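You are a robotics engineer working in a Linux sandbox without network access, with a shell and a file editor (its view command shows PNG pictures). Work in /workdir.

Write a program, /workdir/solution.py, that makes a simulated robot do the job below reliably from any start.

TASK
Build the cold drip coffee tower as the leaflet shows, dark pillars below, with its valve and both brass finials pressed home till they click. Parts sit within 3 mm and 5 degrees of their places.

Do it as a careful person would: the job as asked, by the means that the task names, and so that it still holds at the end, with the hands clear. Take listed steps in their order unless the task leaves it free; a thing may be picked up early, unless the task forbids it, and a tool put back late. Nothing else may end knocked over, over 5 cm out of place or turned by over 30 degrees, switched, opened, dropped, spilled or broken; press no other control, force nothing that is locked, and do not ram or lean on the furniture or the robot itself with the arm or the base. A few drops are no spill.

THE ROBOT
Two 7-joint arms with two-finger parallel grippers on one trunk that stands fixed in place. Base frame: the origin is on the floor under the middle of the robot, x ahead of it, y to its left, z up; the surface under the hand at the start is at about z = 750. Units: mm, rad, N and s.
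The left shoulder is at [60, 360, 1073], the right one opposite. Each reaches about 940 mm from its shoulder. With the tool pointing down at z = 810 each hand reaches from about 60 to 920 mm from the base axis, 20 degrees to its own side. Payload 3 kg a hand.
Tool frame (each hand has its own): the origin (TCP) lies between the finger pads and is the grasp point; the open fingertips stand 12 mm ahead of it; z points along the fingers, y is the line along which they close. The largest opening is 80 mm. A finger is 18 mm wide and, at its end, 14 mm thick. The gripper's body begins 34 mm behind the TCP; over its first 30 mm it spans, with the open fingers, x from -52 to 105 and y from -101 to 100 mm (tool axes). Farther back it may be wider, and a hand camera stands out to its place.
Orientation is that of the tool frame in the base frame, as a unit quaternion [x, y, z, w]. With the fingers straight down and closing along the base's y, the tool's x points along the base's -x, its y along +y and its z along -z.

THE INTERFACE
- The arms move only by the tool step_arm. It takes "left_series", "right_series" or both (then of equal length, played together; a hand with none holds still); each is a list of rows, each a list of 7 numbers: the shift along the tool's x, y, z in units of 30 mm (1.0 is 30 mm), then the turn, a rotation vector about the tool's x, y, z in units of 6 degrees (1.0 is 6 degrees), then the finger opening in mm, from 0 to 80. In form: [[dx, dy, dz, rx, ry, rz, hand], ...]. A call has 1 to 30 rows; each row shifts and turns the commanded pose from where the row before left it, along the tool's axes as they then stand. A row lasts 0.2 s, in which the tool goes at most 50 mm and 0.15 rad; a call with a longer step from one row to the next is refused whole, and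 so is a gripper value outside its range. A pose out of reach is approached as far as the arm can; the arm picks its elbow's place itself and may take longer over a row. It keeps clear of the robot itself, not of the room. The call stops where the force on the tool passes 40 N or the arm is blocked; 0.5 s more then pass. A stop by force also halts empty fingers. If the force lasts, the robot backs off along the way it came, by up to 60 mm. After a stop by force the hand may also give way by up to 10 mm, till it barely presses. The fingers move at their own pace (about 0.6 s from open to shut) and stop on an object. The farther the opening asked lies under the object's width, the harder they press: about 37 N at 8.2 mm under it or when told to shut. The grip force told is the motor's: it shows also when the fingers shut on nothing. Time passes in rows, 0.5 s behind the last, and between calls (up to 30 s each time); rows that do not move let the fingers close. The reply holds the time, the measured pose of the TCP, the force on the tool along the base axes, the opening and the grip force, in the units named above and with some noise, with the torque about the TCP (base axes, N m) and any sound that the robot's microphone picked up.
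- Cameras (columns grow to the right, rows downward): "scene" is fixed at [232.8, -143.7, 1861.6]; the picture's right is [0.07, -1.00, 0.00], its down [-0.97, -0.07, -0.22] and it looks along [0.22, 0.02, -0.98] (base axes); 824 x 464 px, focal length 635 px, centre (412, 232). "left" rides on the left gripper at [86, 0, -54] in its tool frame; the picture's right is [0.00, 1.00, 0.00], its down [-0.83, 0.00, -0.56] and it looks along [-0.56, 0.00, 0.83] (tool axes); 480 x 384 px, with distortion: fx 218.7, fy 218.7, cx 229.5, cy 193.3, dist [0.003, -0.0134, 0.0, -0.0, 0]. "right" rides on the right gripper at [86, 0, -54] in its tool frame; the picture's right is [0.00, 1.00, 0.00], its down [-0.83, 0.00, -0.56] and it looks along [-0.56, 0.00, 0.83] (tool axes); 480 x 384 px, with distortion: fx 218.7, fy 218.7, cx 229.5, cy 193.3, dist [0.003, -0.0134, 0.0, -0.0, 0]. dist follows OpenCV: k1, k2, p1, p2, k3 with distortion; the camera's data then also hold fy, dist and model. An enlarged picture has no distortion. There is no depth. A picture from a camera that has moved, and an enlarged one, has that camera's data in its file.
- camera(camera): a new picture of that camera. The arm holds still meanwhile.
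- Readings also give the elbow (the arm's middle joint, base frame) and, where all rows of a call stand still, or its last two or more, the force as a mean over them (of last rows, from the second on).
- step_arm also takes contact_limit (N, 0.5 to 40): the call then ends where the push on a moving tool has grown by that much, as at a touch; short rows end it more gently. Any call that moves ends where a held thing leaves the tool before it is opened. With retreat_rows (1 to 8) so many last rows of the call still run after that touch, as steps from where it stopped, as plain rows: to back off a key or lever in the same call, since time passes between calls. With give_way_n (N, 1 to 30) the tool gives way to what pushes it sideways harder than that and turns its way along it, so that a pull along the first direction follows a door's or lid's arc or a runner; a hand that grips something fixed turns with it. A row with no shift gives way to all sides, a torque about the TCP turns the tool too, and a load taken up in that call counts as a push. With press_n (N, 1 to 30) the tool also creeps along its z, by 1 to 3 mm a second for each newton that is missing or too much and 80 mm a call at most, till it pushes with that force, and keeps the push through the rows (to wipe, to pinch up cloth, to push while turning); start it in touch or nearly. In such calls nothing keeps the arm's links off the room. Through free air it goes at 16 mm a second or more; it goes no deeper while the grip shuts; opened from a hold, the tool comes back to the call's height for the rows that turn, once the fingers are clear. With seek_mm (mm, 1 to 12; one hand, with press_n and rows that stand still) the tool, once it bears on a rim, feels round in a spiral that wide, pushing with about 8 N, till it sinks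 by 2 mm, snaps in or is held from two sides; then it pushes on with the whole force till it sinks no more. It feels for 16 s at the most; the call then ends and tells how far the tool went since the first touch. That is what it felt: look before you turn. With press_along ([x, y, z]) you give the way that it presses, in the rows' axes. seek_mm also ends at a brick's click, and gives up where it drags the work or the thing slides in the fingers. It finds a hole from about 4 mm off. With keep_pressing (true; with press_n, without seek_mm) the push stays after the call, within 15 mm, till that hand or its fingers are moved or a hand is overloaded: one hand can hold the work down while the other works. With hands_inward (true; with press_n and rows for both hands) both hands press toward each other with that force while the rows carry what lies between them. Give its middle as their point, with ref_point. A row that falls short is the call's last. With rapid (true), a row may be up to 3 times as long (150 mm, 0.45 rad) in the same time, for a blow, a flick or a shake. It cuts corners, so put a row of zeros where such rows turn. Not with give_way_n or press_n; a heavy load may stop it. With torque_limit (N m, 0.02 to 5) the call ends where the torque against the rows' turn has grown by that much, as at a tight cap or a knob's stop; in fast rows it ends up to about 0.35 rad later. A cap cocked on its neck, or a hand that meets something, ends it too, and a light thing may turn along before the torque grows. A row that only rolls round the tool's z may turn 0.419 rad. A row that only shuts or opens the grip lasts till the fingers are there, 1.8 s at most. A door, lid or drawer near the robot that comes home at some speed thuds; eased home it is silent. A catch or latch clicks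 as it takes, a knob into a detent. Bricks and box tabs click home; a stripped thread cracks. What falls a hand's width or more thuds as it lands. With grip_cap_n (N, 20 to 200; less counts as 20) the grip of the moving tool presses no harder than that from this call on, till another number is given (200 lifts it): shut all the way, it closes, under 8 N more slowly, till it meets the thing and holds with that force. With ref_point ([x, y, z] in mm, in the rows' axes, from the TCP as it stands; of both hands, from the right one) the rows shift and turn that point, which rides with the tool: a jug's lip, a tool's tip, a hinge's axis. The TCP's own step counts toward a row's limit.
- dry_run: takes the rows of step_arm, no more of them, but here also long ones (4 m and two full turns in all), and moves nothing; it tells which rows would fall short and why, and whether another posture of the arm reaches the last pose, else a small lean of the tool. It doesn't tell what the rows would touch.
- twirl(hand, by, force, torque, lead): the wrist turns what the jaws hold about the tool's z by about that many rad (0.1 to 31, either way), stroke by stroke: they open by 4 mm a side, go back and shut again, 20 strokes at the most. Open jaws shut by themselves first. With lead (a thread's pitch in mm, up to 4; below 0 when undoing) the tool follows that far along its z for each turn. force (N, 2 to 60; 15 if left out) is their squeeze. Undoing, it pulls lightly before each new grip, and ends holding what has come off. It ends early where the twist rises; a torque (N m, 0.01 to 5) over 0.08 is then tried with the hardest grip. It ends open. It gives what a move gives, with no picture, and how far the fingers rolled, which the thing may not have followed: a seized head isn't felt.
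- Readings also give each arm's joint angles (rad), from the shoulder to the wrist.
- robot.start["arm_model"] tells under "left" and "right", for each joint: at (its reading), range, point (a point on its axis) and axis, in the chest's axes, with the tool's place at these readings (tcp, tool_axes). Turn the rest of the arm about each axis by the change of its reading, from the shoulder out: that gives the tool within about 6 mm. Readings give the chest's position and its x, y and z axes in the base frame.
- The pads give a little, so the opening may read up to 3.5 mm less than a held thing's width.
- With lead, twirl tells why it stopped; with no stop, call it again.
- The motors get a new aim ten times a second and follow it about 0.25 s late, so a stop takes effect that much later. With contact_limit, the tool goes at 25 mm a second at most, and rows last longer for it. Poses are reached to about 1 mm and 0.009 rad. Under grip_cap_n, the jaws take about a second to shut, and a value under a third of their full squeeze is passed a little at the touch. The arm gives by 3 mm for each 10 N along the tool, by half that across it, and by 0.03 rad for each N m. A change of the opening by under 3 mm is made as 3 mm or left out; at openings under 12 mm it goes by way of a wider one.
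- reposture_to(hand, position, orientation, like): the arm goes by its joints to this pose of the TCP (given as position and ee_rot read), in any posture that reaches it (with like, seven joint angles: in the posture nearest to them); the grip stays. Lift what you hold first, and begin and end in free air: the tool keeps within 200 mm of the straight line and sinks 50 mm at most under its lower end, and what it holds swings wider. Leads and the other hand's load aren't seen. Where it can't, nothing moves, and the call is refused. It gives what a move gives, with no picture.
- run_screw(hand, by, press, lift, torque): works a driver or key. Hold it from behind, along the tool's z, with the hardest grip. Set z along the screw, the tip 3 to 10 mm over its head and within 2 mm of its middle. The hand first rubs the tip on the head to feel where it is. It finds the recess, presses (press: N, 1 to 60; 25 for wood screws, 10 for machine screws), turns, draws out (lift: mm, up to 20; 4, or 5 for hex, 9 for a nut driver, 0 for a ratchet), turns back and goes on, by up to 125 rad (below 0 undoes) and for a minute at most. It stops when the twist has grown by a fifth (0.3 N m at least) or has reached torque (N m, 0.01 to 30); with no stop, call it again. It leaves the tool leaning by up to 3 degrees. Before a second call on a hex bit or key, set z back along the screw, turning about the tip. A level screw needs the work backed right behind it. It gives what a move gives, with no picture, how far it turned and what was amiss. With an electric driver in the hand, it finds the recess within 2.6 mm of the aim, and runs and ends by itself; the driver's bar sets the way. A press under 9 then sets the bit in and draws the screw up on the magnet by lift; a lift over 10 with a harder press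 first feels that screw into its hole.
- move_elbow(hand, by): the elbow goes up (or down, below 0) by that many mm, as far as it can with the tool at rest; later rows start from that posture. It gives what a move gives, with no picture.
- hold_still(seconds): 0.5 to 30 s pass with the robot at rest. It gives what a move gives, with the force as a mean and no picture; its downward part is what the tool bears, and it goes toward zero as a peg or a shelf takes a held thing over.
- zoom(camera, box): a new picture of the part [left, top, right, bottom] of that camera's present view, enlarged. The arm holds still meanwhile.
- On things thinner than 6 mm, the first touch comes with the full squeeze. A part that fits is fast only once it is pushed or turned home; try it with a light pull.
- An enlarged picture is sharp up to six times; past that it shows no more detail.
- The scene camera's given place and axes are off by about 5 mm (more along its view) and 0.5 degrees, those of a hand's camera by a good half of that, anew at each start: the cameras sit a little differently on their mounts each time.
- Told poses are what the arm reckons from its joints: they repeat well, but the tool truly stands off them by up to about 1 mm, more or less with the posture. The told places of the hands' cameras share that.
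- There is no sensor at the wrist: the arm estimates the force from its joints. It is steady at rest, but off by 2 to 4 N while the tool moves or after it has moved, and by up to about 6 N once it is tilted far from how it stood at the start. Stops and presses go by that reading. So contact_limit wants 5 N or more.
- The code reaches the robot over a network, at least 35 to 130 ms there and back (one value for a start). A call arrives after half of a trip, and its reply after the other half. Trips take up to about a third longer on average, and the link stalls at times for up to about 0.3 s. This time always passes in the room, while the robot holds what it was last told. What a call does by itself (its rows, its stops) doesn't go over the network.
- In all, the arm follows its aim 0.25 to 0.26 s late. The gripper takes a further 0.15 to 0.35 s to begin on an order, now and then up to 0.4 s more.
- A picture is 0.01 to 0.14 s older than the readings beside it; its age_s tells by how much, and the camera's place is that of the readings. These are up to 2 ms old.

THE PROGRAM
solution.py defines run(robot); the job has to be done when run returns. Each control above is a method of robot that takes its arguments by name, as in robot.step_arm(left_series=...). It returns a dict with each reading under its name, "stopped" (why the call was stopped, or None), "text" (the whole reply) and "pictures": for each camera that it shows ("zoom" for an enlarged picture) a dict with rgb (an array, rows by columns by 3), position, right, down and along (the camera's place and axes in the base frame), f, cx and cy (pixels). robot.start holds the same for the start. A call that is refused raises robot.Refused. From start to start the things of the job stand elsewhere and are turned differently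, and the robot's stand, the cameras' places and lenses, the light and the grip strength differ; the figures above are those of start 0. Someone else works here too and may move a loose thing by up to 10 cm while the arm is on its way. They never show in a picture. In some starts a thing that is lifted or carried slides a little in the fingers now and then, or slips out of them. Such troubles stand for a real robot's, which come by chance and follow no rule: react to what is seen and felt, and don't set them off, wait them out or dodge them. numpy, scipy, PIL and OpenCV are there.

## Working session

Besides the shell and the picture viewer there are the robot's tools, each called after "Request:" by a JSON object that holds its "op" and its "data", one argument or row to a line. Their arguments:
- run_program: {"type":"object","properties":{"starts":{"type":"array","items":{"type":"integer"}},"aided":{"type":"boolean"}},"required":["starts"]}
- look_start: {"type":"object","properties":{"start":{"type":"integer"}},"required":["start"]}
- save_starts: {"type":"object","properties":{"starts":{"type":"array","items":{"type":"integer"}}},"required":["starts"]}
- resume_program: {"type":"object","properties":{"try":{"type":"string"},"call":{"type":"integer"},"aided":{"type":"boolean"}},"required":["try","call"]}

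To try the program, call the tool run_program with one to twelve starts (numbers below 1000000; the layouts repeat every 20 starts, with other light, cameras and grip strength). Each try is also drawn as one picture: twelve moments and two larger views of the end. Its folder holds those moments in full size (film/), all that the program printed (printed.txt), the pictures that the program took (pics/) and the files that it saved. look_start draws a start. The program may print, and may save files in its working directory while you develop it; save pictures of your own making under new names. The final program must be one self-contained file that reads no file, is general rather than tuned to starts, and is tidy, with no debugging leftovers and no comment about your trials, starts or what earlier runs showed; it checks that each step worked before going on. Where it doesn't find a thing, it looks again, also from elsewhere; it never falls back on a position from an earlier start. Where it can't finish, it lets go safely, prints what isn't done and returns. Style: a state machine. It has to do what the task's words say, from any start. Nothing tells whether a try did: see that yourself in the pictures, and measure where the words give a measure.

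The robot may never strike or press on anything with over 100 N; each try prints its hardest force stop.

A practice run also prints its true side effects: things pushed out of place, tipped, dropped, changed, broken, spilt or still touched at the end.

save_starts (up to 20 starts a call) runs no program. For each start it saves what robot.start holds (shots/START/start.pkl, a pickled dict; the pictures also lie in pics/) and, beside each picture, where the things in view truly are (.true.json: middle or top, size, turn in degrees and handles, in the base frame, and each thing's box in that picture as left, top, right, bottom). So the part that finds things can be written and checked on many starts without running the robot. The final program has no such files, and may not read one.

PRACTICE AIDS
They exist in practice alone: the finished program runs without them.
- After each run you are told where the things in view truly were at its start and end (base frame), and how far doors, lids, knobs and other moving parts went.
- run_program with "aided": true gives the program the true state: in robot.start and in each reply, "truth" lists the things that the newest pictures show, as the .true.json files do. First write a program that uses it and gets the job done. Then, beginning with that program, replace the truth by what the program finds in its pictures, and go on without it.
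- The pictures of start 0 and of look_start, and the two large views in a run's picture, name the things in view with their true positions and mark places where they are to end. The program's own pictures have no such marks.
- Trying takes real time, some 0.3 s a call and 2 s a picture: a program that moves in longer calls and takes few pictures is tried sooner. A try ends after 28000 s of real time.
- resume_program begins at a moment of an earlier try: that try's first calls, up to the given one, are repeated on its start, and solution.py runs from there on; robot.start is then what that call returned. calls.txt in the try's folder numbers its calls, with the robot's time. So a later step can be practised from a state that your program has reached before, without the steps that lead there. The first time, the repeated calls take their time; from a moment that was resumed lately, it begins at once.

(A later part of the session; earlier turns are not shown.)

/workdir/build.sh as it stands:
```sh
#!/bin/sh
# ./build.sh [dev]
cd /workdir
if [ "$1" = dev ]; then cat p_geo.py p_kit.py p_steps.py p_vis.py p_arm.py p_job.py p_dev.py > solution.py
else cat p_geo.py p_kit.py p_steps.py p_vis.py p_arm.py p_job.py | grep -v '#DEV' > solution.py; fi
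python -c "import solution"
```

```bash
cd /workdir && sed -n 1,380p p_job.py
```

```text
# --------------------------------------------------------------------------
# The job
# --------------------------------------------------------------------------

TABLE = 750.0
WORKPLACES = np.array([(500.0, 270.0, TABLE), (500.0, -270.0, TABLE)])
STATIONS = (170, 0, 1090), (170, 35, 1090), (170, -35, 1090), (80, 0, 1110)  # mm back, degrees round, height
CALIBRATION_VIEWS = (0, 0, 270), (-60, 0, 190), (-60, 20, 190), (0, 20, 190), (50, 0, 190), (0, -15, 210)
SPARE_PLACES = (-150, 0, 0), (-180, 30, 0), (-180, -30, 0)  # between the trays, before the foot
SIDE_PLACES = (-140, 75, 0), (-140, -75, 0), (-200, 75, 0), (-200, -75, 0)
HEADINGS = np.radians([0, -30, 30, -60, 60, -90, 90, -120, 120])

# How far a pose may be from the expected one: three shifts (mm) and three turns (rad).
STANDING = np.array([9, 9, 0.7, 0.003, 0.003, 0.1])
LEVEL = np.array([9, 9, 9, 0.02, 0.02, 0.1])
ANYHOW = np.array([9, 9, 5, 0.08, 0.08, 0.1])
GUIDED = np.array([2, 2, 0.1, 0.003, 0.003, 0.001])
HELD = np.array([0.5, 0.3, 0.7, 0.01, 0.03, 0.01])
SLID = np.array([3, 0.3, 5, 0.1, 0.2, 0.03])
SEATED = np.array([1.5, 1.5, 2, 0.03, 0.03, 0.02])
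FAINT, GOOD_FIT, LIKELY, SURE = 0.42, 0.55, 0.6, 0.7
FAIR_COST = 15  # of two like parts the farther goes first, unless its plan costs more
CRAMPED = 30  # the cost of a plan that grazes something
MOST_SETBACKS, MOST_CARRIES = 20, 2


class State(Enum):
    SURVEY = auto()
    CALIBRATE = auto()
    PLAN = auto()
    INSPECT = auto()
    MAKE_ROOM = auto()
    APPROACH = auto()
    GRASP = auto()
    CARRY = auto()
    SIGHT = auto()
    INSERT = auto()
    PRESS = auto()
    RELEASE = auto()
    TAMP = auto()
    CHECK = auto()
    RECOVER = auto()
    SET_DOWN = auto()
    GIVE_UP = auto()
    FINISH = auto()
    DONE = auto()


# Where the job goes on when a move of a state is stopped, unless that is RECOVER.
AFTER_HALT = {State.RELEASE: State.RELEASE, State.TAMP: State.CHECK, State.CHECK: State.CHECK}


class Plan(NamedTuple):
    """How a part is moved: the tool's pose that takes it, its pose in the tool frame, and the tool's last pose.

    rest is the part's last pose if that is on the table, and None if it is in its seat."""
    cost: float
    hand: Hand
    opening: float
    tool: np.ndarray
    grip: np.ndarray
    end: np.ndarray
    rest: np.ndarray = None


def crowding(gap):
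    """The cost of passing so near to something."""
    return 0.6 * max(0, 12 - gap) + (CRAMPED + 3 * (3 - gap) if gap < 3 else 0)


def hazard(tool, points):
    """The cost of the gripper's body being near to the points or to the table."""
    return crowding(min(clearance(tool, BODY, points), lowest(tool, BODY_CORNERS) - TABLE - 2))


def alike(one, other):
    way = inverse(one) @ other
    return np.linalg.norm(way[:3, 3]) < 12 and np.linalg.norm(turn_of(way)) < 0.14


def cheapest(plans):
    return min(filter(None, plans), key=lambda plan: plan.cost, default=None)


class Job:
    """The state machine. Each state is the method of that name, and returns the next state."""

    def __init__(self, robot):
        self.robot = robot
        self.hands = Hand(robot, "left"), Hand(robot, "right")
        self.hand = self.hands[0]
        self.loose, self.built = [], []
        self.part = self.chosen = self.grip = self.seat = self.home = self.gap = None
        self.lead = np.array([600.0, 0.0, TABLE])
        self.calibrated = False
        self.setbacks, self.carries = 0, 0
        self.failed, self.missed, self.bumps = [], [], []

    def run(self):
        state = State.SURVEY
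        while state is not State.DONE:
            try:
                state = getattr(self, state.name.lower())()
            except (Halted, self.robot.Refused) as trouble:
                ending = {State.GIVE_UP: State.FINISH, State.FINISH: State.DONE}.get(state)
                state = ending or self.setback(f"a move was stopped ({trouble})", AFTER_HALT.get(state, State.RECOVER))

    def setback(self, what, then):
        print(f"Step {len(self.built) + 1}: {what}.")
        log('SETBACK', what)  #DEV
        self.setbacks += 1
        return then if self.setbacks <= MOST_SETBACKS else State.GIVE_UP

    @property
    def step(self):
        return STEPS[len(self.built)]

    @property
    def board(self):
        """The uppermost board of the tower."""
        return [part for part in self.built if part.kind in BOARDS][-1]

    def others(self, part):
        """The things that may hide this part."""
        near = [(p.shape, p.pose) for p in self.loose + self.built
                if p is not part and np.linalg.norm((p.middle - part.middle)[:2]) < 130]
        if self.grip is not None and part is not self.part:
            near.append((self.part.shape, self.hand.pose @ self.grip))
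        return near + [self.hand.fingers()]

    def level(self):
        """The height over which things pass clear of the parts on the table."""
        return max([TABLE + 120] + [part.bulk[:, 2].max() for part in self.loose + self.built]) + 20

    def nominal(self, step):
        """Where a step's part belongs, reckoned from the uppermost board."""
        return self.board.pose @ frame((step.x, 0, step.z - STEPS[self.built.index(self.board)].z))

    def holding(self):
        return self.grip is not None and self.hand.width > self.hand.opening + 3

    def park(self, hand):
        rest = frame((410, hand.sign * 470, 1150), attitude(0))
        if np.linalg.norm(hand.pose[:3, 3] - rest[:3, 3]) > 20:
            hand.travel(rest, self.level())

    def use(self, hand):
        """Gets the other hand out of this one's way."""
        for other in self.hands:
            if other is not hand:
                self.hand = other
                self.park(other)
        self.hand = hand
        hand.unwind(self.level())

    # Finding the parts

    def stations(self):
        """Rounds of places to look from, each with its hand, the spot that it looks at and how far round it."""
        spots = [] if self.lead is None else [[(self.lead, 160)]]
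        spots.append([(spot, 330) for spot in WORKPLACES])
        for back, yaw, height in STATIONS:
            for together in spots:
                yield [self.station(spot, back, np.radians(yaw), height) + (spot, reach) for spot, reach in together]

    def station(self, spot, back, yaw, height):
        tool = frame((max(250, spot[0] - back * np.cos(yaw)), spot[1] - back * np.sin(yaw), height), attitude(yaw))
        return self.hands[int(tool[1, 3] < 0)], tool

    def stances(self, kind):
        """Sets of the poses in which a part may rest over the origin; one that was missed may have fallen over."""
        yield [frame(UP * kind.rest, turn) for turn in (yaws(*range(0, 180, 5)) if kind in BOARDS else yaws(0))]
        if kind.side_hold and any(part.kind is kind for part in self.missed):
            for lying in map(kind.shape.on_side, (0, -9, 9)):
                yield [frame(UP * kind.rest, turn) @ lying for turn in yaws(*range(0, 360, 6))]

    def sightings(self, view, kinds, spot, reach):
        """What may be parts of these kinds round a spot, each with its merit."""
        grain = view.grain(spot)
        maps = {cell: edge_maps(view, cell / 50 / grain) for cell in (80, 160)}
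        for kind in kinds:
            cell = 160 if kind in BOARDS else 80
            cells = [place for place in grid(reach, cell) + spot if 210 < place[0] < 850]
            for stances in self.stances(kind):
                for merit, pose in scan(view, kind.shape, stances, cells, cell, maps[cell]):
                    part = Part(kind, pose)
                    doubts = sum(np.linalg.norm(part.place - missed.place) < 12 for missed in self.missed[1:])
                    if not any(known.hides(part, view.eye) for known in self.loose + self.built):
                        yield merit - 0.1 * doubts, part

    def sort_out(self, sightings, wanted, least):
        """The best sightings that don't stand in one another's place, no more of a kind than are wanted."""
        found, wanted = [], list(wanted)
        for merit, part in sorted(sightings, key=lambda sighting: -sighting[0]):
            if merit > least and part.kind in wanted and not any(map(part.clashes, found + self.loose + self.built)):
                found.append(part)
                wanted.remove(part.kind)
                log('  found', part.kind.name, merit, part.place)  #DEV
        return found

    # Planning a move

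    def hover_height(self):
        """How far over its seat a part is held while the camera sights the seat."""
        return self.step.depth + (40 if self.step.kind in (deck, cover) else 30)

    def over_seat(self, seat, grip, aim, height):
        """The tool's pose that holds the part so far over its seat, heading as near to the aim as the part allows."""
        tool = shifted(seat, UP * height) @ inverse(grip)
        spin = wrapped(aim - heading(tool))
        if self.step.kind is deck:
            spin = np.pi * round(spin / np.pi)
        return shifted(seat, UP * height) @ frame(turn=UP * spin) @ inverse(grip)

    def grasps(self, part):
        """The ways to take a part that stands: a cost, and the tool's pose."""
        kind = part.kind
        if kind is deck:
            spots = [((end * kind.aside, 0, kind.hold), side * np.pi / 2) for end in (-1, 1) for side in (-1, 1)]
        else:
            spots = [(UP * kind.hold, yaw - yaw_of(part.pose)) for yaw in np.radians(np.arange(-90, 91, 15))]
        for place, yaw in spots:
            for lean in np.radians([0, 10, 15, 20, 25, 30, 35, 40, -10]):
                dip = max(0, 9 * abs(np.sin(lean)) - FINGERTIP * (1 - np.cos(lean)))
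                tool = part.pose @ frame(place + UP * dip, attitude(yaw, lean))
                outward = np.linalg.norm(tool[:3, 3] - self.built[0].place) / 100
                yield abs(heading(tool)) + 12 * abs(lean) + outward, tool

    def side_grasps(self, part, holds, turns, leans):
        """The ways to take a lying part across, with room under the palm and over what the fingers have met."""
        axis, bulk = part.pose[:3, 2], part.bulk
        for hold, turn, lean in product(holds, np.radians(turns), np.radians(leans)):
            point = part.place + axis * hold
            tool = frame(point, attitude(np.arctan2(axis[1], axis[0]) + turn, lean))
            tool = tool @ frame(UP * min(0, lowest(inverse(tool), bulk) - PALM - 3))
            bumps = [lowest(bump, FINGER_CORNERS) - 1 for bump in self.bumps
                     if np.linalg.norm((bump - tool)[:2, 3]) < 15 and abs(bump[:3, 1] @ tool[:3, 1]) > 0.9]
            tool = shifted(tool, UP * max(0, max([bulk[:, 2].min(), *bumps]) + 2 - lowest(tool, FINGER_CORNERS)))
            bite = point[2] - lowest(tool, FINGER_CORNERS)
            if bite > 10 * abs(lean) - 2.5:
                yield abs(lean) + max(0, 7 - bite), tool

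    def trespass(self, tool):
        """The cost of the gripper's body reaching back beyond the trays, where other things stand."""
        return max(0, carry(tool, BODY_CORNERS)[:, 0].max() - self.built[0].place[0] - 20) / 10

    def choose(self, part, grasps, ends):
        """The best plan for moving a part by one of the grasps to one of the tool poses that ends gives, or None."""
        near = np.concatenate([p.bulk[::2] for p in self.loose + self.built if p is not self.part])
        level, best = self.level(), None
        for cost, tool in sorted(grasps, key=lambda grasp: grasp[0]):
            if best and cost > best.cost:
                break
            grip = inverse(tool) @ part.pose
            hands = [hand for hand in self.hands if hand.serves(tool, raised(tool, level, part.kind.hold))]
            if not hands:
                continue
            tight, opening = min((extra + crowding(clearance(tool, finger_blocks(opening), near)), opening)
                                 for extra, opening in ((0, min(80, part.kind.width + 20)), (1.5, part.kind.width + 9)))
            cost += tight + hazard(tool, near) + self.trespass(tool)
            for hand, end in product(hands, ends(grip)):
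                total = cost + max(0, np.linalg.norm(tool[:3, 3] - hand.shoulder) - 500) / 100 + 0.3 * abs(heading(end))
                total += sum(4 + 4 * (plan.hand is hand) for plan in self.failed if alike(plan.tool, tool))
                above = raised(shifted(end, UP * self.hover_height()), level, part.kind.hold)
                if (not best or total < best.cost) and hand.serves(end, above):
                    best = cheapest([best, Plan(total + hazard(end, near), hand, opening, tool, grip, end)])
        return best

    def plan_to(self, part, seat):
        """The best plan for bringing a part upright to a seat; one that lies is taken with the wrist leaning."""
        leans = tilt_of(part.pose) - np.array([58, 52, 46, 40, 34, 22, 10])
        leaning = self.side_grasps(part, [part.kind.side_hold], [0], leans[(-12 < leans) & (leans < 57)])
        return self.choose(part, leaning if part.lies else self.grasps(part),
                           lambda grip: [self.over_seat(seat, grip, aim, 0) for aim in HEADINGS])

    def spare_poses(self, stance):
        """Where the part may rest in this stance on the bare table; one that isn't wanted yet goes to a side."""
        taken = np.concatenate([p.bulk[::5, :2] for p in self.loose + self.built if p is not self.part])
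        for place in SPARE_PLACES if self.part.kind is self.step.kind else SIDE_PLACES:
            pose = shifted(stance, np.add((self.built[0].place[0], self.gap, TABLE), place))
            if cdist(carry(pose, self.part.shape.bulk[::5])[:, :2], taken).min() > 26:
                yield pose

    def plan_aside(self, part):
        """The best plan for standing a part on the bare table."""
        plan = cheapest(self.plan_to(part, pose) for pose in self.spare_poses(frame()))
        return plan and plan._replace(rest=plan.end @ plan.grip)

    def plan_righting(self, part):
        """The best plan for a lying part. Those that click go to their seat; the others are first stood up."""
        return self.plan_to(part, self.nominal(self.step)) if self.step.clicks else self.plan_aside(part)

    def plan_turning(self, part):
        """The best plan for laying a lying part down elsewhere and turned, with the cost of righting it there."""
        holds, turns = [part.kind.side_hold], [0, 180]
        if part.kind in (dark, pale):
            holds = np.linspace(5, part.kind.side_hold + 4, 4)
        elif part.kind is finial:
            holds, turns = [FINIAL.length / 2], [0, 90, 180, 270]
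        grasps = list(self.side_grasps(part, holds, turns, [0, 15, 30]))
        lying, plans = part.shape.on_side(0), []
        for rest in [pose for turn in yaws(*range(0, 360, 30)) for pose in self.spare_poses(frame(turn=turn) @ lying)]:
            then = self.plan_righting(Part(part.kind, rest))
            first = then and self.choose(part, grasps, lambda grip: [rest @ inverse(grip)])
            plans.append(first and first._replace(cost=first.cost + then.cost + 2, rest=rest))
        return cheapest(plans)

    def plan_for(self, part):
        if part.kind is not self.step.kind:
            return self.plan_aside(part)
        if not part.lies:
            return self.plan_to(part, self.nominal(self.step))
        plan = self.plan_righting(part)
        return plan if plan and plan.cost < 5 else cheapest([plan, self.plan_turning(part)])

    def cost_without(self, other):
        """What moving the part would cost with this other one out of the way."""
        self.loose.remove(other)
        plan = self.plan_for(self.part)
        self.loose.append(other)
        return plan.cost

    # Looking at the work

    def lose(self, part, what):
        """Forgets where a part was, so that it is looked for again."""
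        self.lead, self.grip = np.array([*part.middle[:2], TABLE]), None
        self.missed.append(part)
        self.loose = [p for p in self.loose if p is not part]
        self.hand.go(shifted(self.hand.aim, UP * 30), pace=8, contact_limit=10)
        self.hand.opening = 80.0
        return self.setback(what, State.SURVEY)

    def miss(self):
        self.failed.append(self.chosen)
        return self.lose(self.part, f"the {self.part.kind.name} is not where it was")

    def sight_loose(self, part):
        """Sees how a loose part rests; returns the view, or None if the part isn't there."""
        shape, others = part.shape, self.others(part)
        view = self.hand.look(part.bulk, 20)
        turns = yaws(-6, -3, 0, 3, 6, 174, 177, 180, 183, 186) if part.lies else yaws(-3, 0, 3)
        pose, fit = match(view, shape, shape.turned(part.pose, turns), 20, STANDING, others)
        first = fit  #DEV
        if fit < 0.75:
            anyhow, better = match_tilted(view, shape, pose, ANYHOW, others)
            if better > max(fit + 0.1, SURE):
                pose, fit = anyhow, better
        log('hover' if part is self.part else ' near ' + part.kind.name, fit, carry(pose, shape.middle) - part.middle, first, tilt_of(pose), 'exp', float(exposure(view, shape, pose, others))); show(view, shape, pose, others)  #DEV
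        if fit < GOOD_FIT or exposure(view, shape, pose, others) < 0.35:
            return None
        part.seen_at(pose)
        return view

    def sight_held(self):
        """Sees how the part sits in the fingers; tells whether it was seen."""
        hand, part = self.hand, self.part
        part.pose, axes, fingers = hand.pose @ self.grip, hand.pose[:3, :3], [hand.fingers()]
        view = hand.look(part.bulk, 10)
        pose, fit = settle([view], part.shape, part.pose, HELD, fingers, axes=axes)
        if fit < 0.72:
            for turn in np.radians(np.arange(-16, 17, 4)):
                start = hand.pose @ frame(turn=(0, turn, 0)) @ self.grip
                start = locate(view, part.shape, [start], grid(8, 0.7, axes.T[::2]) + 4 * axes[:, 2], 0.7, fingers)
                slid, better = settle([view], part.shape, start, SLID, fingers, axes=axes, prior=part.pose)
                if better > fit + 0.05:
                    pose, fit = slid, better
        log('held', fit, (pose[:3, 3] - part.place) @ axes, np.degrees(turn_of(pose @ inverse(part.pose))) @ axes, hand.width); show(view, part.shape, pose, fingers)  #DEV
        if fit > GOOD_FIT:
            part.pose, self.grip = pose, inverse(hand.pose) @ pose
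        return fit > GOOD_FIT

    def sight_tower(self):
        """Sees where the tower stands now; returns how far it had moved, or None if it isn't seen."""
        board, hand = self.board, self.hand
        others = self.others(board)
        view = hand.look(board.bulk, 8)
        pose, fit = match(view, board.shape, [board.pose], 6, STANDING, others)
```

```bash
cd /workdir && sed -n 380,730p p_job.py; cat p_dev.py
```

```text
        pose, fit = match(view, board.shape, [board.pose], 6, STANDING, others)
        if fit < GOOD_FIT:
            hand.move(shifted(hand.aim, UP * 80), pace=20)
            view = hand.look(board.bulk, 110)
            pose, fit = match(view, board.shape, board.shape.turned(board.pose, yaws(*range(-45, 46, 5))), 110, STANDING)
        log('board', fit, pose[:3, 3] - board.place, np.degrees(yaw_of(pose) - yaw_of(board.pose))); show(view, board.shape, pose, others)  #DEV
        if fit < GOOD_FIT:
            return None
        moved, distance = pose @ inverse(board.pose), np.linalg.norm(pose[:3, 3] - board.place)
        for part in self.built:
            part.pose = moved @ part.pose
        return distance

    def sight_seat(self):
        """The seat of the held part, from the parts that guide it."""
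        step, seat, spots = self.step, self.nominal(self.step), []
        for guide in (self.built[index] for index in step.guides):
            bulk, others = guide.bulk, self.others(guide)
            view = self.hand.look(bulk[bulk[:, 2] > seat[2, 3] - 20], 6)
            pose, fit = settle([view], guide.shape, guide.pose, GUIDED, others, reaches=(1.5, 1.0, 0.6, 0.6))
            log('guide', fit, pose[:3, 3] - guide.place, pose[:3, 3] - self.nominal(STEPS[self.built.index(guide)])[:3, 3]); show(view, guide.shape, pose, others)  #DEV
            if fit > GOOD_FIT:
                guide.pose = pose
            spots.append(carry(guide.pose, UP * (seat[2, 3] + step.depth - guide.place[2])))
        if spots:
            seat[:2, 3] = np.mean(spots, 0)[:2]
        if step.kind is deck:
            way = spots[0] - spots[1]
            seat = frame(seat[:3, 3], UP * np.arctan2(way[1], way[0]))
        return seat

    def off_seat(self):
        """Where the held part is, reckoned from its seat."""
        return (self.hand.pose @ self.grip)[:3, 3] - self.seat[:3, 3]

    # States

    def survey(self):
        wanted = [step.kind for step in STEPS[len(self.built):]] if self.built else [foot]
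        for part in self.loose:
            wanted.remove(part.kind)
        sightings = []
        for count, together in enumerate(self.stations()):
            for hand, tool, spot, reach in together:
                if hand.reaches(tool):
                    self.use(hand)
                    hand.travel(tool, self.level())
                    sightings += self.sightings(hand.panorama(), set(wanted), spot, reach)
            found = self.sort_out(sightings, wanted, SURE if count < 2 else LIKELY)
            if len(found) == len(wanted):
                break
        else:
            found = self.sort_out(sightings, wanted, FAINT)
        self.built += [part for part in found if part.kind is foot]
        self.loose += [part for part in found if part.kind is not foot]
        self.lead = None
        if self.gap is None and self.loose:
            sides = np.sort([part.place[1] for part in self.loose])
            self.gap = sides[np.diff(sides).argmax():][:2].mean()
        if not self.built or self.calibrated and all(part.kind is not self.step.kind for part in self.loose):
            print(f"The {self.step.kind.name} is not to be found.")
            return State.GIVE_UP
        return State.PLAN if self.calibrated else State.CALIBRATE

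    def calibrate(self):
        base = self.built[0]
        for hand in self.hands:
            self.use(hand)
            views, seen, hand.mount = [], [], np.eye(4)
            for yaw, lean, away in CALIBRATION_VIEWS:
                turn = frame(turn=attitude(hand.sign * np.radians(yaw), np.radians(lean)))
                camera = turn @ hand.camera
                tool = shifted(turn, base.place + UP * 15 - away * camera[:3, 2] - camera[:3, 3])
                if hand.reaches(tool):
                    hand.travel(tool, 0 if views else TABLE + 240)
                    views.append(hand.look(base.bulk, 15))
                    pose, fit = match_deep(views[-1], FOOT, FOOT.turned(base.pose, yaws(-2, 0, 2)), LEVEL)
                    log('  view', fit, pose[:3, 3] - base.place)  #DEV
                    if fit < GOOD_FIT:
                        return self.lose(self.built.pop(), "the foot is not where it was")
                    seen.append(pose)
            if len(views) < 2:
                print("The foot is out of reach.")
                return State.GIVE_UP
            base.pose, hand.mount, fit = calibrate(views, FOOT, seen, TABLE)
            log(hand.side, len(views), fit, base.place, hand.mount[:3, 3], np.degrees(turn_of(hand.mount)))  #DEV
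            if fit < GOOD_FIT:
                return self.setback("the pictures of the foot don't agree", State.CALIBRATE)
        self.calibrated, self.setbacks = True, 0
        return State.PLAN

    def plan(self):
        if len(self.built) == len(STEPS):
            return State.FINISH
        parts = [part for part in self.loose if part.kind is self.step.kind]
        if not parts:
            return State.SURVEY
        options = []
        for self.part in sorted(parts, key=lambda part: 0.3 * part.place[1] - part.place[0] - 2 * part.place[2]):
            plan = self.plan_for(self.part)
            if plan:
                options.append((max(plan.cost, FAIR_COST), self.part, plan))
        if not options:
            print(f"The {self.step.kind.name} is out of reach.")
            return State.GIVE_UP
        _, self.part, self.chosen = min(options, key=itemgetter(0))
        return State.INSPECT

    def inspect(self):
        """Looks down on the part and on what stands close to the gripper's way, and plans again."""
        self.use(self.chosen.hand)
        hand, part = self.hand, self.part
        tool, hand.opening = self.chosen.tool, self.chosen.opening
        hand.travel(raised(shifted(tool, UP * 70), self.level()), self.level())
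        for other in self.loose:
            if other is not part and clearance(tool, [*BODY, *finger_blocks(hand.opening)], other.bulk) < 20:
                self.sight_loose(other)
        if not self.sight_loose(part):
            return self.miss()
        self.chosen = self.plan_for(part)
        self.chosen and log('==', self.part.kind.name, self.chosen.hand.side, np.degrees(heading(self.part.pose @ inverse(self.chosen.grip))), 180 - tilt_of(self.chosen.grip), np.degrees(heading(self.chosen.end)), *([] if self.chosen.cost < 9 and not part.lies else ['cost', self.chosen.cost, self.chosen.end[:3, 3]]))  #DEV
        if not self.chosen:
            return self.setback(f"the {part.kind.name} is not to be taken as it rests", State.PLAN)
        return State.MAKE_ROOM if self.chosen.cost > CRAMPED and part.kind is self.step.kind else State.APPROACH

    def make_room(self):
        """Turns to the part that is most in the gripper's way, if setting that one aside helps."""
        part, options = self.part, [(self.chosen.cost - 5, self.part, self.chosen)]
        near = [other for other in self.loose if np.linalg.norm(other.middle - part.middle) < 140
                and other.kind not in (part.kind, deck, valve)]
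        for cost, self.part in [(self.cost_without(other), other) for other in near]:
            plan = cost < options[0][0] and self.plan_aside(self.part)
            if plan and plan.cost < CRAMPED:
                options.append((cost, self.part, plan))
        _, self.part, self.chosen = min(options, key=itemgetter(0))
        log('room', self.part.kind.name, [(round(o[0]), o[1].kind.name) for o in options])  #DEV
        return State.APPROACH if self.part is part else State.INSPECT

    def approach(self):
        self.use(self.chosen.hand)
        hand, part, ungrip = self.hand, self.part, inverse(self.chosen.grip)
        hand.opening = self.chosen.opening
        hand.descend(shifted(part.pose @ ungrip, UP * 70), self.level())
        far = self.sight_loose(part)
        if not far:
            return self.miss()
        if np.linalg.norm(turn_of(part.pose @ ungrip @ inverse(self.chosen.tool))) > 0.2:
            return self.setback(f"the {part.kind.name} does not rest as it seemed to", State.RECOVER)
        hand.move(shifted(part.pose @ ungrip, UP * 25), pace=8, contact_limit=10)
        views, others = [far, hand.look(part.bulk, 8)], self.others(part)[:-1]
        hand.settle_aim()
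        resting, fit = settle(views, part.shape, part.pose, STANDING, others)
        anyhow, better = settle(views, part.shape, part.pose, ANYHOW, others, reaches=(4, 2.5, 1.5, 1.0, 0.6, 0.6))
        log('both', fit, resting[:3, 3] - part.place, better, anyhow[:3, 3] - part.place, tilt_of(anyhow))  #DEV
        if max(fit, better) < GOOD_FIT:
            return self.miss()
        part.seen_at(anyhow if better > fit + 0.05 else resting)
        return State.GRASP

    def grasp(self):
        hand, part = self.hand, self.part
        tool = part.pose @ inverse(self.chosen.grip)
        if hand.go(tool, pace=2.5 if part.lies else 4, contact_limit=8):
            log('touch', hand.pose[:3, 3] - tool[:3, 3])  #DEV
            short = hand.pose[2, 3] - tool[2, 3]
            if short < 14:
                self.bumps.append(hand.pose)
            if short > (2 if part.lies else 4):
                return self.setback(f"the fingers don't get down to the {part.kind.name}", State.RECOVER)
            hand.move(shifted(hand.aim, UP * 1.5))
        view = hand.look(part.bulk, 6)
        pose, fit = settle([view], part.shape, part.pose, STANDING, self.others(part))
        log('low', fit, pose[:3, 3] - part.place, 'err', (inverse(hand.pose) @ pose @ inverse(self.chosen.grip))[:3, 3]); show(view, part.shape, pose)  #DEV
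        if fit < GOOD_FIT - 0.1:
            return self.lose(part, f"the {part.kind.name} is not between the fingers")
        part.pose = pose
        hand.grip(part.kind.width - 10)
        self.grip, self.home, self.carries = inverse(hand.pose) @ part.pose, part.pose, 0
        self.grip[1, 3] = self.chosen.grip[1, 3]
        log('width', hand.width, part.kind.width, hand.force)  #DEV
        if not self.holding():
            hand.grip(self.chosen.opening)
            return self.lose(part, f"the fingers missed the {part.kind.name}")
        self.loose.remove(part)
        return State.CARRY

    def carry(self):
        hand = self.hand
        self.carries += 1
        if self.carries > MOST_CARRIES:
            self.failed.append(self.chosen)
            return State.SET_DOWN
        hand.move(shifted(hand.aim, UP * 25), pace=8)
        if not self.holding():
            return State.RECOVER
        if self.chosen.rest is not None:
            self.home = self.chosen.rest
            return State.SET_DOWN
        hover = self.over_seat(self.nominal(self.step), self.grip, heading(self.chosen.end), self.hover_height())
        hand.travel(hover, self.level(), self.part.kind.hold)
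        return State.SIGHT

    def sight(self):
        if not self.holding():
            return State.RECOVER
        if not self.sight_held():
            return self.setback(f"the {self.part.kind.name} is not clearly seen in the fingers", State.CARRY)
        moved = self.sight_tower()
        if moved is None or moved > 8:
            return self.setback("the tower is not where it was", State.CARRY)
        self.seat = self.sight_seat()
        return State.INSERT

    def insert(self):
        """Lowers the part; where it lands on the rim of its seat, tries a little to each side in turn."""
        hand, step = self.hand, self.step
        seated, bias = self.over_seat(self.seat, self.grip, heading(hand.aim), 0), np.zeros(3)
        hand.clicked = False
        for height, pace in ((9, 8), (5, 3), (2.5, 3)):
            hand.move(shifted(seated, UP * (step.depth + height) + bias), pace=pace)
            bias += 0.7 * (UP * (step.depth + height) - self.off_seat())
        for aside in (np.zeros(3), *circle(1.3, 0, 9)[0][::2], *circle(2.5, 0, 9)[0][1::2]):
            if aside.any():
                hand.move(shifted(hand.aim, UP * 4), shifted(seated, UP * (step.depth + 2.5) + bias + aside), pace=3)
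            stopped = hand.go(shifted(seated, UP * (step.depth - 5) + bias + aside), pace=1.2, contact_limit=7)
            log(' rim', aside[:2], self.off_seat(), hand.force, 'STOP' if stopped else '')  #DEV
            if not self.holding():
                return State.RECOVER
            if self.off_seat()[2] < step.depth - 3:
                self.seat = shifted(self.seat, aside)
                break
        else:
            return self.setback(f"the {step.kind.name} does not enter its seat", State.CARRY)
        for height, pace in ((min(3, step.depth - 5), 2.5), (-3, 1.0)):
            stopped = stopped or hand.go(shifted(seated, UP * height + bias + aside), pace=pace, contact_limit=7)
            log(' at', height, self.off_seat(), hand.force, 'STOP' if stopped else '')  #DEV
        if not self.holding():
            return State.RECOVER
        return State.PRESS if step.clicks or self.off_seat()[2] > 2.5 else State.RELEASE

    def press(self):
        hand, step = self.hand, self.step
        for force in (16, 22, 30) if step.clicks else (10,):
            hand.press(force)
            log(' pressed', force, self.off_seat(), hand.force, hand.clicked)  #DEV
            if step.clicks and hand.clicked:
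                break
        if self.off_seat()[2] > (7 if step.clicks else 4) and not hand.clicked:
            return self.setback(f"the {step.kind.name} does not go home", State.CARRY)
        hand.go(shifted(hand.aim, -self.off_seat() * [1, 1, 0]), pace=1)
        log(' centred', self.off_seat(), hand.force)  #DEV
        return State.RELEASE

    def release(self):
        hand = self.hand
        self.grip, self.part.pose = None, self.seat
        hand.grip(self.part.kind.width + 12)
        hand.go(shifted(hand.aim, UP * 20), pace=6)
        hand.settle_aim()
        hand.move(shifted(hand.aim, UP * 25), pace=15)
        return State.TAMP if self.step.clicks and not hand.clicked else State.CHECK

    def tamp(self):
        """Pushes a part that hasn't clicked yet with the tips of the shut fingers."""
        hand, part = self.hand, self.part
        touch = frame((*part.place[:2], part.bulk[:, 2].max() + FINGERTIP), attitude(heading(hand.aim)))
        hand.move(shifted(touch, UP * 25), pace=8)
        hand.grip(0)
        hand.go(touch, pace=2, contact_limit=7)
        hand.press(30)
        if not hand.clicked:
            hand.go(shifted(hand.aim, -UP * 45 * GIVE), pace=1)
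            hand.aim = hand.pose
        log(' tamped', hand.pose[:3, 3] - touch[:3, 3], hand.force, hand.clicked)  #DEV
        hand.go(shifted(touch, UP * 30), pace=6)
        hand.grip(50)
        if not hand.clicked:
            print(f"The {part.kind.name} was pressed hard, but no click was heard.")
        return State.CHECK

    def check(self):
        hand, part, seen = self.hand, self.part, None
        for rise, turn in ((0, 0), (30, 0), (0, 0.5)):
            if rise or turn:
                hand.move(shifted(hand.aim, UP * rise) @ frame(turn=UP * turn), pace=15)
            view, others = hand.look(part.bulk, 8), self.others(part)
            pose, fit = settle([view], part.shape, self.seat, SEATED, others)
            off = pose[:3, 3] - self.seat[:3, 3]
            log('check', fit, off, tilt_of(pose)); show(view, part.shape, pose, others)  #DEV
            if fit > GOOD_FIT and np.abs(off).max() < 2.5 and tilt_of(pose) < 4:
                part.pose = frame((*pose[:2, 3], self.seat[2, 3]), UP * yaw_of(pose))
                break
            seen = pose if fit > GOOD_FIT else seen
        else:
            if not (self.step.clicks and hand.clicked):
                if seen is None:
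                    return self.lose(part, f"the {part.kind.name} is not in its seat")
                part.pose = seen
                self.loose.append(part)
                return self.setback(f"the {part.kind.name} sits askew", State.PLAN)
        self.built.append(part)
        self.part, self.setbacks = None, 0
        self.failed, self.missed, self.bumps = [], [], []
        return State.PLAN

    def recover(self):
        hand = self.hand
        if self.grip is None:
            hand.go(shifted(hand.aim, UP * 30), pace=8, contact_limit=10)
            self.failed += [self.chosen] if self.part else []
            return State.PLAN if self.calibrated else State.SURVEY
        hand.grip(hand.opening)
        if self.holding():
            return State.CARRY
        self.part.pose = hand.pose @ self.grip
        return self.lose(self.part, f"the {self.part.kind.name} slipped out of the fingers")

    def set_down(self):
        """Sets the held part down on the table, so that it can be taken in another way."""
        hand, part = self.hand, self.part
        tool = self.home @ inverse(self.grip)
        hand.descend(shifted(tool, UP * 20), self.level(), part.kind.hold)
        hand.go(shifted(tool, -UP * 4), pace=1.5, contact_limit=6)
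        if not self.holding():
            return State.RECOVER
        log('set down', (hand.pose - tool)[:3, 3], hand.force)  #DEV
        part.pose, self.grip = self.home, None
        self.loose.append(part)
        hand.grip(self.chosen.opening)
        hand.move(shifted(hand.aim, UP * 45), pace=8)
        self.setbacks += 1
        return State.PLAN if self.setbacks <= MOST_SETBACKS else State.GIVE_UP

    def give_up(self):
        if self.holding():
            self.set_down()
        return State.FINISH

    def finish(self):
        left = [step.kind.name for step in STEPS[len(self.built):]]
        print("Not done: " + ", ".join(left) + "." if left else "The tower is built.")
        for hand in self.hands:
            self.park(hand)
        return State.DONE


def run(robot):
    Job(robot).run()


# DEV
np.set_printoptions(precision=2, suppress=True, linewidth=200)
_n = [0, 0]
_j = {'left': np.zeros(2), 'right': np.zeros(2)}
import pickle, os
_f = open('log.txt' if os.getcwd() != '/workdir' else os.devnull, 'w')
def log(*a):
    print('[%d]' % _n[1], *[('%.2f' % x if isinstance(x, float) else x) for x in a], flush=True, file=_f)
def show(view, shape, pose, others=()):
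    im = view.rgb.astype('u1')[..., ::-1].copy()
    p, t, _, w, _ = shape.outline(pose, view.eye, max(.8, 5 * view.grain(pose[:3, 3])), others)
    for (u, v), k in zip(view.project(p), w):
        if -9 < u < 3000 and -9 < v < 3000: cv2.circle(im, (int(u * 16), int(v * 16)), 12, (0, 255, 0) if k > .9 else (255, 0, 255), -1, cv2.LINE_AA, 4)
    cv2.putText(im, str(_n[1]), (3, 14), 0, .5, (0, 0, 255), 1)
    cv2.imwrite('o%03d.jpg' % _n[1], im)
class Counter:
    def __init__(s, r): s.r = r; s.start = r.start; s.Refused = r.Refused
    def __getattr__(s, k):
        def f(**a):
            _n[1] += 1
            r = getattr(s.r, k)(**a)
            for l in r['text'].split('\n'):
                if any(w in l.lower() for w in ('sound', 'click', 'heard', 'thud', 'press', 'seek', 'short', 'left the', 'slip', 'slid')) or (r['stopped'] and l.startswith('stopped') and 'as much as' not in l): log('   TEXT', l[:300], [r.get(k[:-6] + 'position') for k in a if k.endswith('_series')])
            for sd in ('left', 'right'):
                if sd + '_joint angles' in r: _j[sd] = np.maximum(_j[sd], np.abs(r[sd + '_joint angles'])[[0, 2]])
            return r
        return f
KINDS_ = {k.name: k for k in [s.kind for s in STEPS]}
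_plan = Job.plan
def _dump(self):
    pickle.dump(dict(gap=self.gap, start={k: v for k, v in self.hands[0].robot.start.items() if k != 'truth'}, hands=[(h.aim, h.opening, h.mount) for h in self.hands], loose=[(p.kind.name, p.pose) for p in self.loose], built=[(p.kind.name, p.pose) for p in self.built]), open('st%03d.pkl' % _n[1], 'wb'))
    log('joints', _j['left'], _j['right']); _j.update(left=np.zeros(2), right=np.zeros(2))
    return _plan(self)
Job.plan = _dump
_pan = Hand.panorama
def _panorama(self):
    v = _pan(self); cv2.imwrite('pan%03d.jpg' % _n[1], v.rgb[::-1, ::-1, ::-1].astype('u1')); return v
Hand.panorama = _panorama
def resumed(robot):
    c = Counter(robot)
    path = open('/workdir/resume.txt').read().strip()
    d = pickle.load(open(path, 'rb')); _n[1] = int(path[-7:-4])
    c.start = d['start']; job = Job(c)
    for h, v in zip(job.hands, d['hands']):
        h.aim, h.opening, h.mount = v; h.pose = h.aim
    job.loose, job.built = ([Part(KINDS_[n], p) for n, p in d[k]] for k in ('loose', 'built'))
    job.calibrated = True; job.gap = d.get('gap', job.built[0].place[1])
    def once():
        del job.survey
        return State.PLAN
    job.survey = once
    return job
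def run(robot):
    if 'arm_model' in robot.start and robot.start['t'] == 0:
        return Job(Counter(robot)).run()
    resumed(robot).run()
if os.path.exists('/workdir/hook.py'):
    exec(open('/workdir/hook.py').read())
```

```bash
cd /workdir && ./build.sh && awk 'length>120{print FILENAME": "FNR": "length}' solution.py; python -m pyflakes solution.py 2>&1 | head; grep -n "log(\|show(\|DEV\|open(" solution.py; wc solution.py; grep -h "exp " runs/038_*/log.txt | awk '{print $NF}' | sort -n | head -12; python - <<'E'
import ast,re
src=open('solution.py').read()
t=ast.parse(src)
names=set()
for n in ast.walk(t):
    if isinstance(n,(ast.FunctionDef,ast.ClassDef)): names.add(n.name)
    if isinstance(n,ast.Name) and isinstance(n.ctx,ast.Store): names.add(n.id)
    if isinstance(n,ast.Attribute) and isinstance(n.ctx,ast.Store): names.add(n.attr)
for n in sorted(names):
    if len(re.findall(r'\b'+n+r'\b',src))<2: print('once',n)
E
ls runs/038_start95
```

```text
solution.py: 716: 121
solution.py: 1262: 121
python3.13: No module named pyflakes
459:        red, green, blue = np.log(np.median(self.rgb[rows, columns], 0) + 8)
 1588  9306 76490 solution.py
0.25
0.50
0.70
0.85
0.87
0.88
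0.91
0.92
0.92
0.95
1.00
1.00
once approach
once check
once finish
once give_up
once insert
once inspect
once make_room
once recover
once release
once survey
once tamp
calls.txt
film
film.png
log.txt
o060.jpg
o061.jpg
o064.jpg
o068.jpg
o072.jpg
o073.jpg
o083.jpg
o085.jpg
o088.jpg
o092.jpg
o108.jpg
o109.jpg
o112.jpg
o116.jpg
o120.jpg
o121.jpg
o122.jpg
o132.jpg
o135.jpg
o136.jpg
o139.jpg
o143.jpg
o147.jpg
o148.jpg
o158.jpg
o160.jpg
o163.jpg
o167.jpg
o171.jpg
o172.jpg
o182.jpg
o184.jpg
o187.jpg
o191.jpg
o195.jpg
o196.jpg
o197.jpg
o198.jpg
o208.jpg
o211.jpg
o212.jpg
o215.jpg
o219.jpg
o223.jpg
o224.jpg
o234.jpg
o237.jpg
o240.jpg
o244.jpg
o248.jpg
o249.jpg
o250.jpg
o260.jpg
o263.jpg
o264.jpg
o265.jpg
o268.jpg
o272.jpg
o276.jpg
o277.jpg
o278.jpg
o288.jpg
o291.jpg
o292.jpg
o293.jpg
o296.jpg
o300.jpg
o304.jpg
o305.jpg
o306.jpg
o316.jpg
o318.jpg
o319.jpg
o322.jpg
o326.jpg
o330.jpg
o331.jpg
o332.jpg
o342.jpg
o344.jpg
o347.jpg
o351.jpg
o355.jpg
o356.jpg
o357.jpg
o358.jpg
o368.jpg
o370.jpg
o373.jpg
o377.jpg
o394.jpg
o395.jpg
o396.jpg
o399.jpg
o403.jpg
o412.jpg
o415.jpg
o419.jpg
o424.jpg
o425.jpg
o426.jpg
o439.jpg
o441.jpg
o444.jpg
o448.jpg
o452.jpg
o453.jpg
o454.jpg
o469.jpg
o472.jpg
o475.jpg
o479.jpg
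o483.jpg
o484.jpg
o494.jpg
o497.jpg
o500.jpg
o504.jpg
o508.jpg
o509.jpg
o510.jpg
o525.jpg
o528.jpg
o531.jpg
o535.jpg
o539.jpg
o540.jpg
o541.jpg
o542.jpg
o552.jpg
pan011.jpg
pan047.jpg
pan058.jpg
pan106.jpg
pan392.jpg
pics
printed.txt
solution.py
st036.pkl
st058.pkl
st083.pkl
st106.pkl
st132.pkl
st158.pkl
st182.pkl
st208.pkl
st234.pkl
st260.pkl
st288.pkl
st316.pkl
st342.pkl
st368.pkl
st392.pkl
st410.pkl
st439.pkl
st469.pkl
st494.pkl
st525.pkl
st552.pkl
```

```bash
cd /workdir && grep -H "exp 0\.\(25\|50\|70\)" runs/038_*/log.txt; sed -n '716p;1262p' solution.py; cat runs/038_start95/printed.txt
```

```text
runs/038_start83/log.txt:[345]  near valve 0.81 [-0.73 -1.53 -0.04] 0.81 0.13 exp 0.50
runs/038_start92/log.txt:[155]  near pale pillar 0.18 [10.65  7.06  0.  ] 0.18 0.00 exp 0.25
runs/038_start95/log.txt:[292]  near valve 0.90 [-0.65 -1.27 -0.15] 0.90 0.11 exp 0.70
        for half, inner, outer, back, front in ((9, 0, 14, -5, FINGERTIP), (10, 9, 21, -12, -5), (11, 9, 27, PALM, -12)):
            pose, fit = match(view, board.shape, board.shape.turned(board.pose, yaws(*range(-45, 46, 5))), 110, STANDING)
Step 3: a move was stopped (stopped in row 4 (right hand): the held thing left the tool; the commanded pose is now the measured one).
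Step 3: the drip catcher slipped out of the fingers.
Step 13: a move was stopped (stopped in row 5 (left hand): the held thing left the tool; the commanded pose is now the measured one).
Step 13: the finial slipped out of the fingers.
The tower is built.
```

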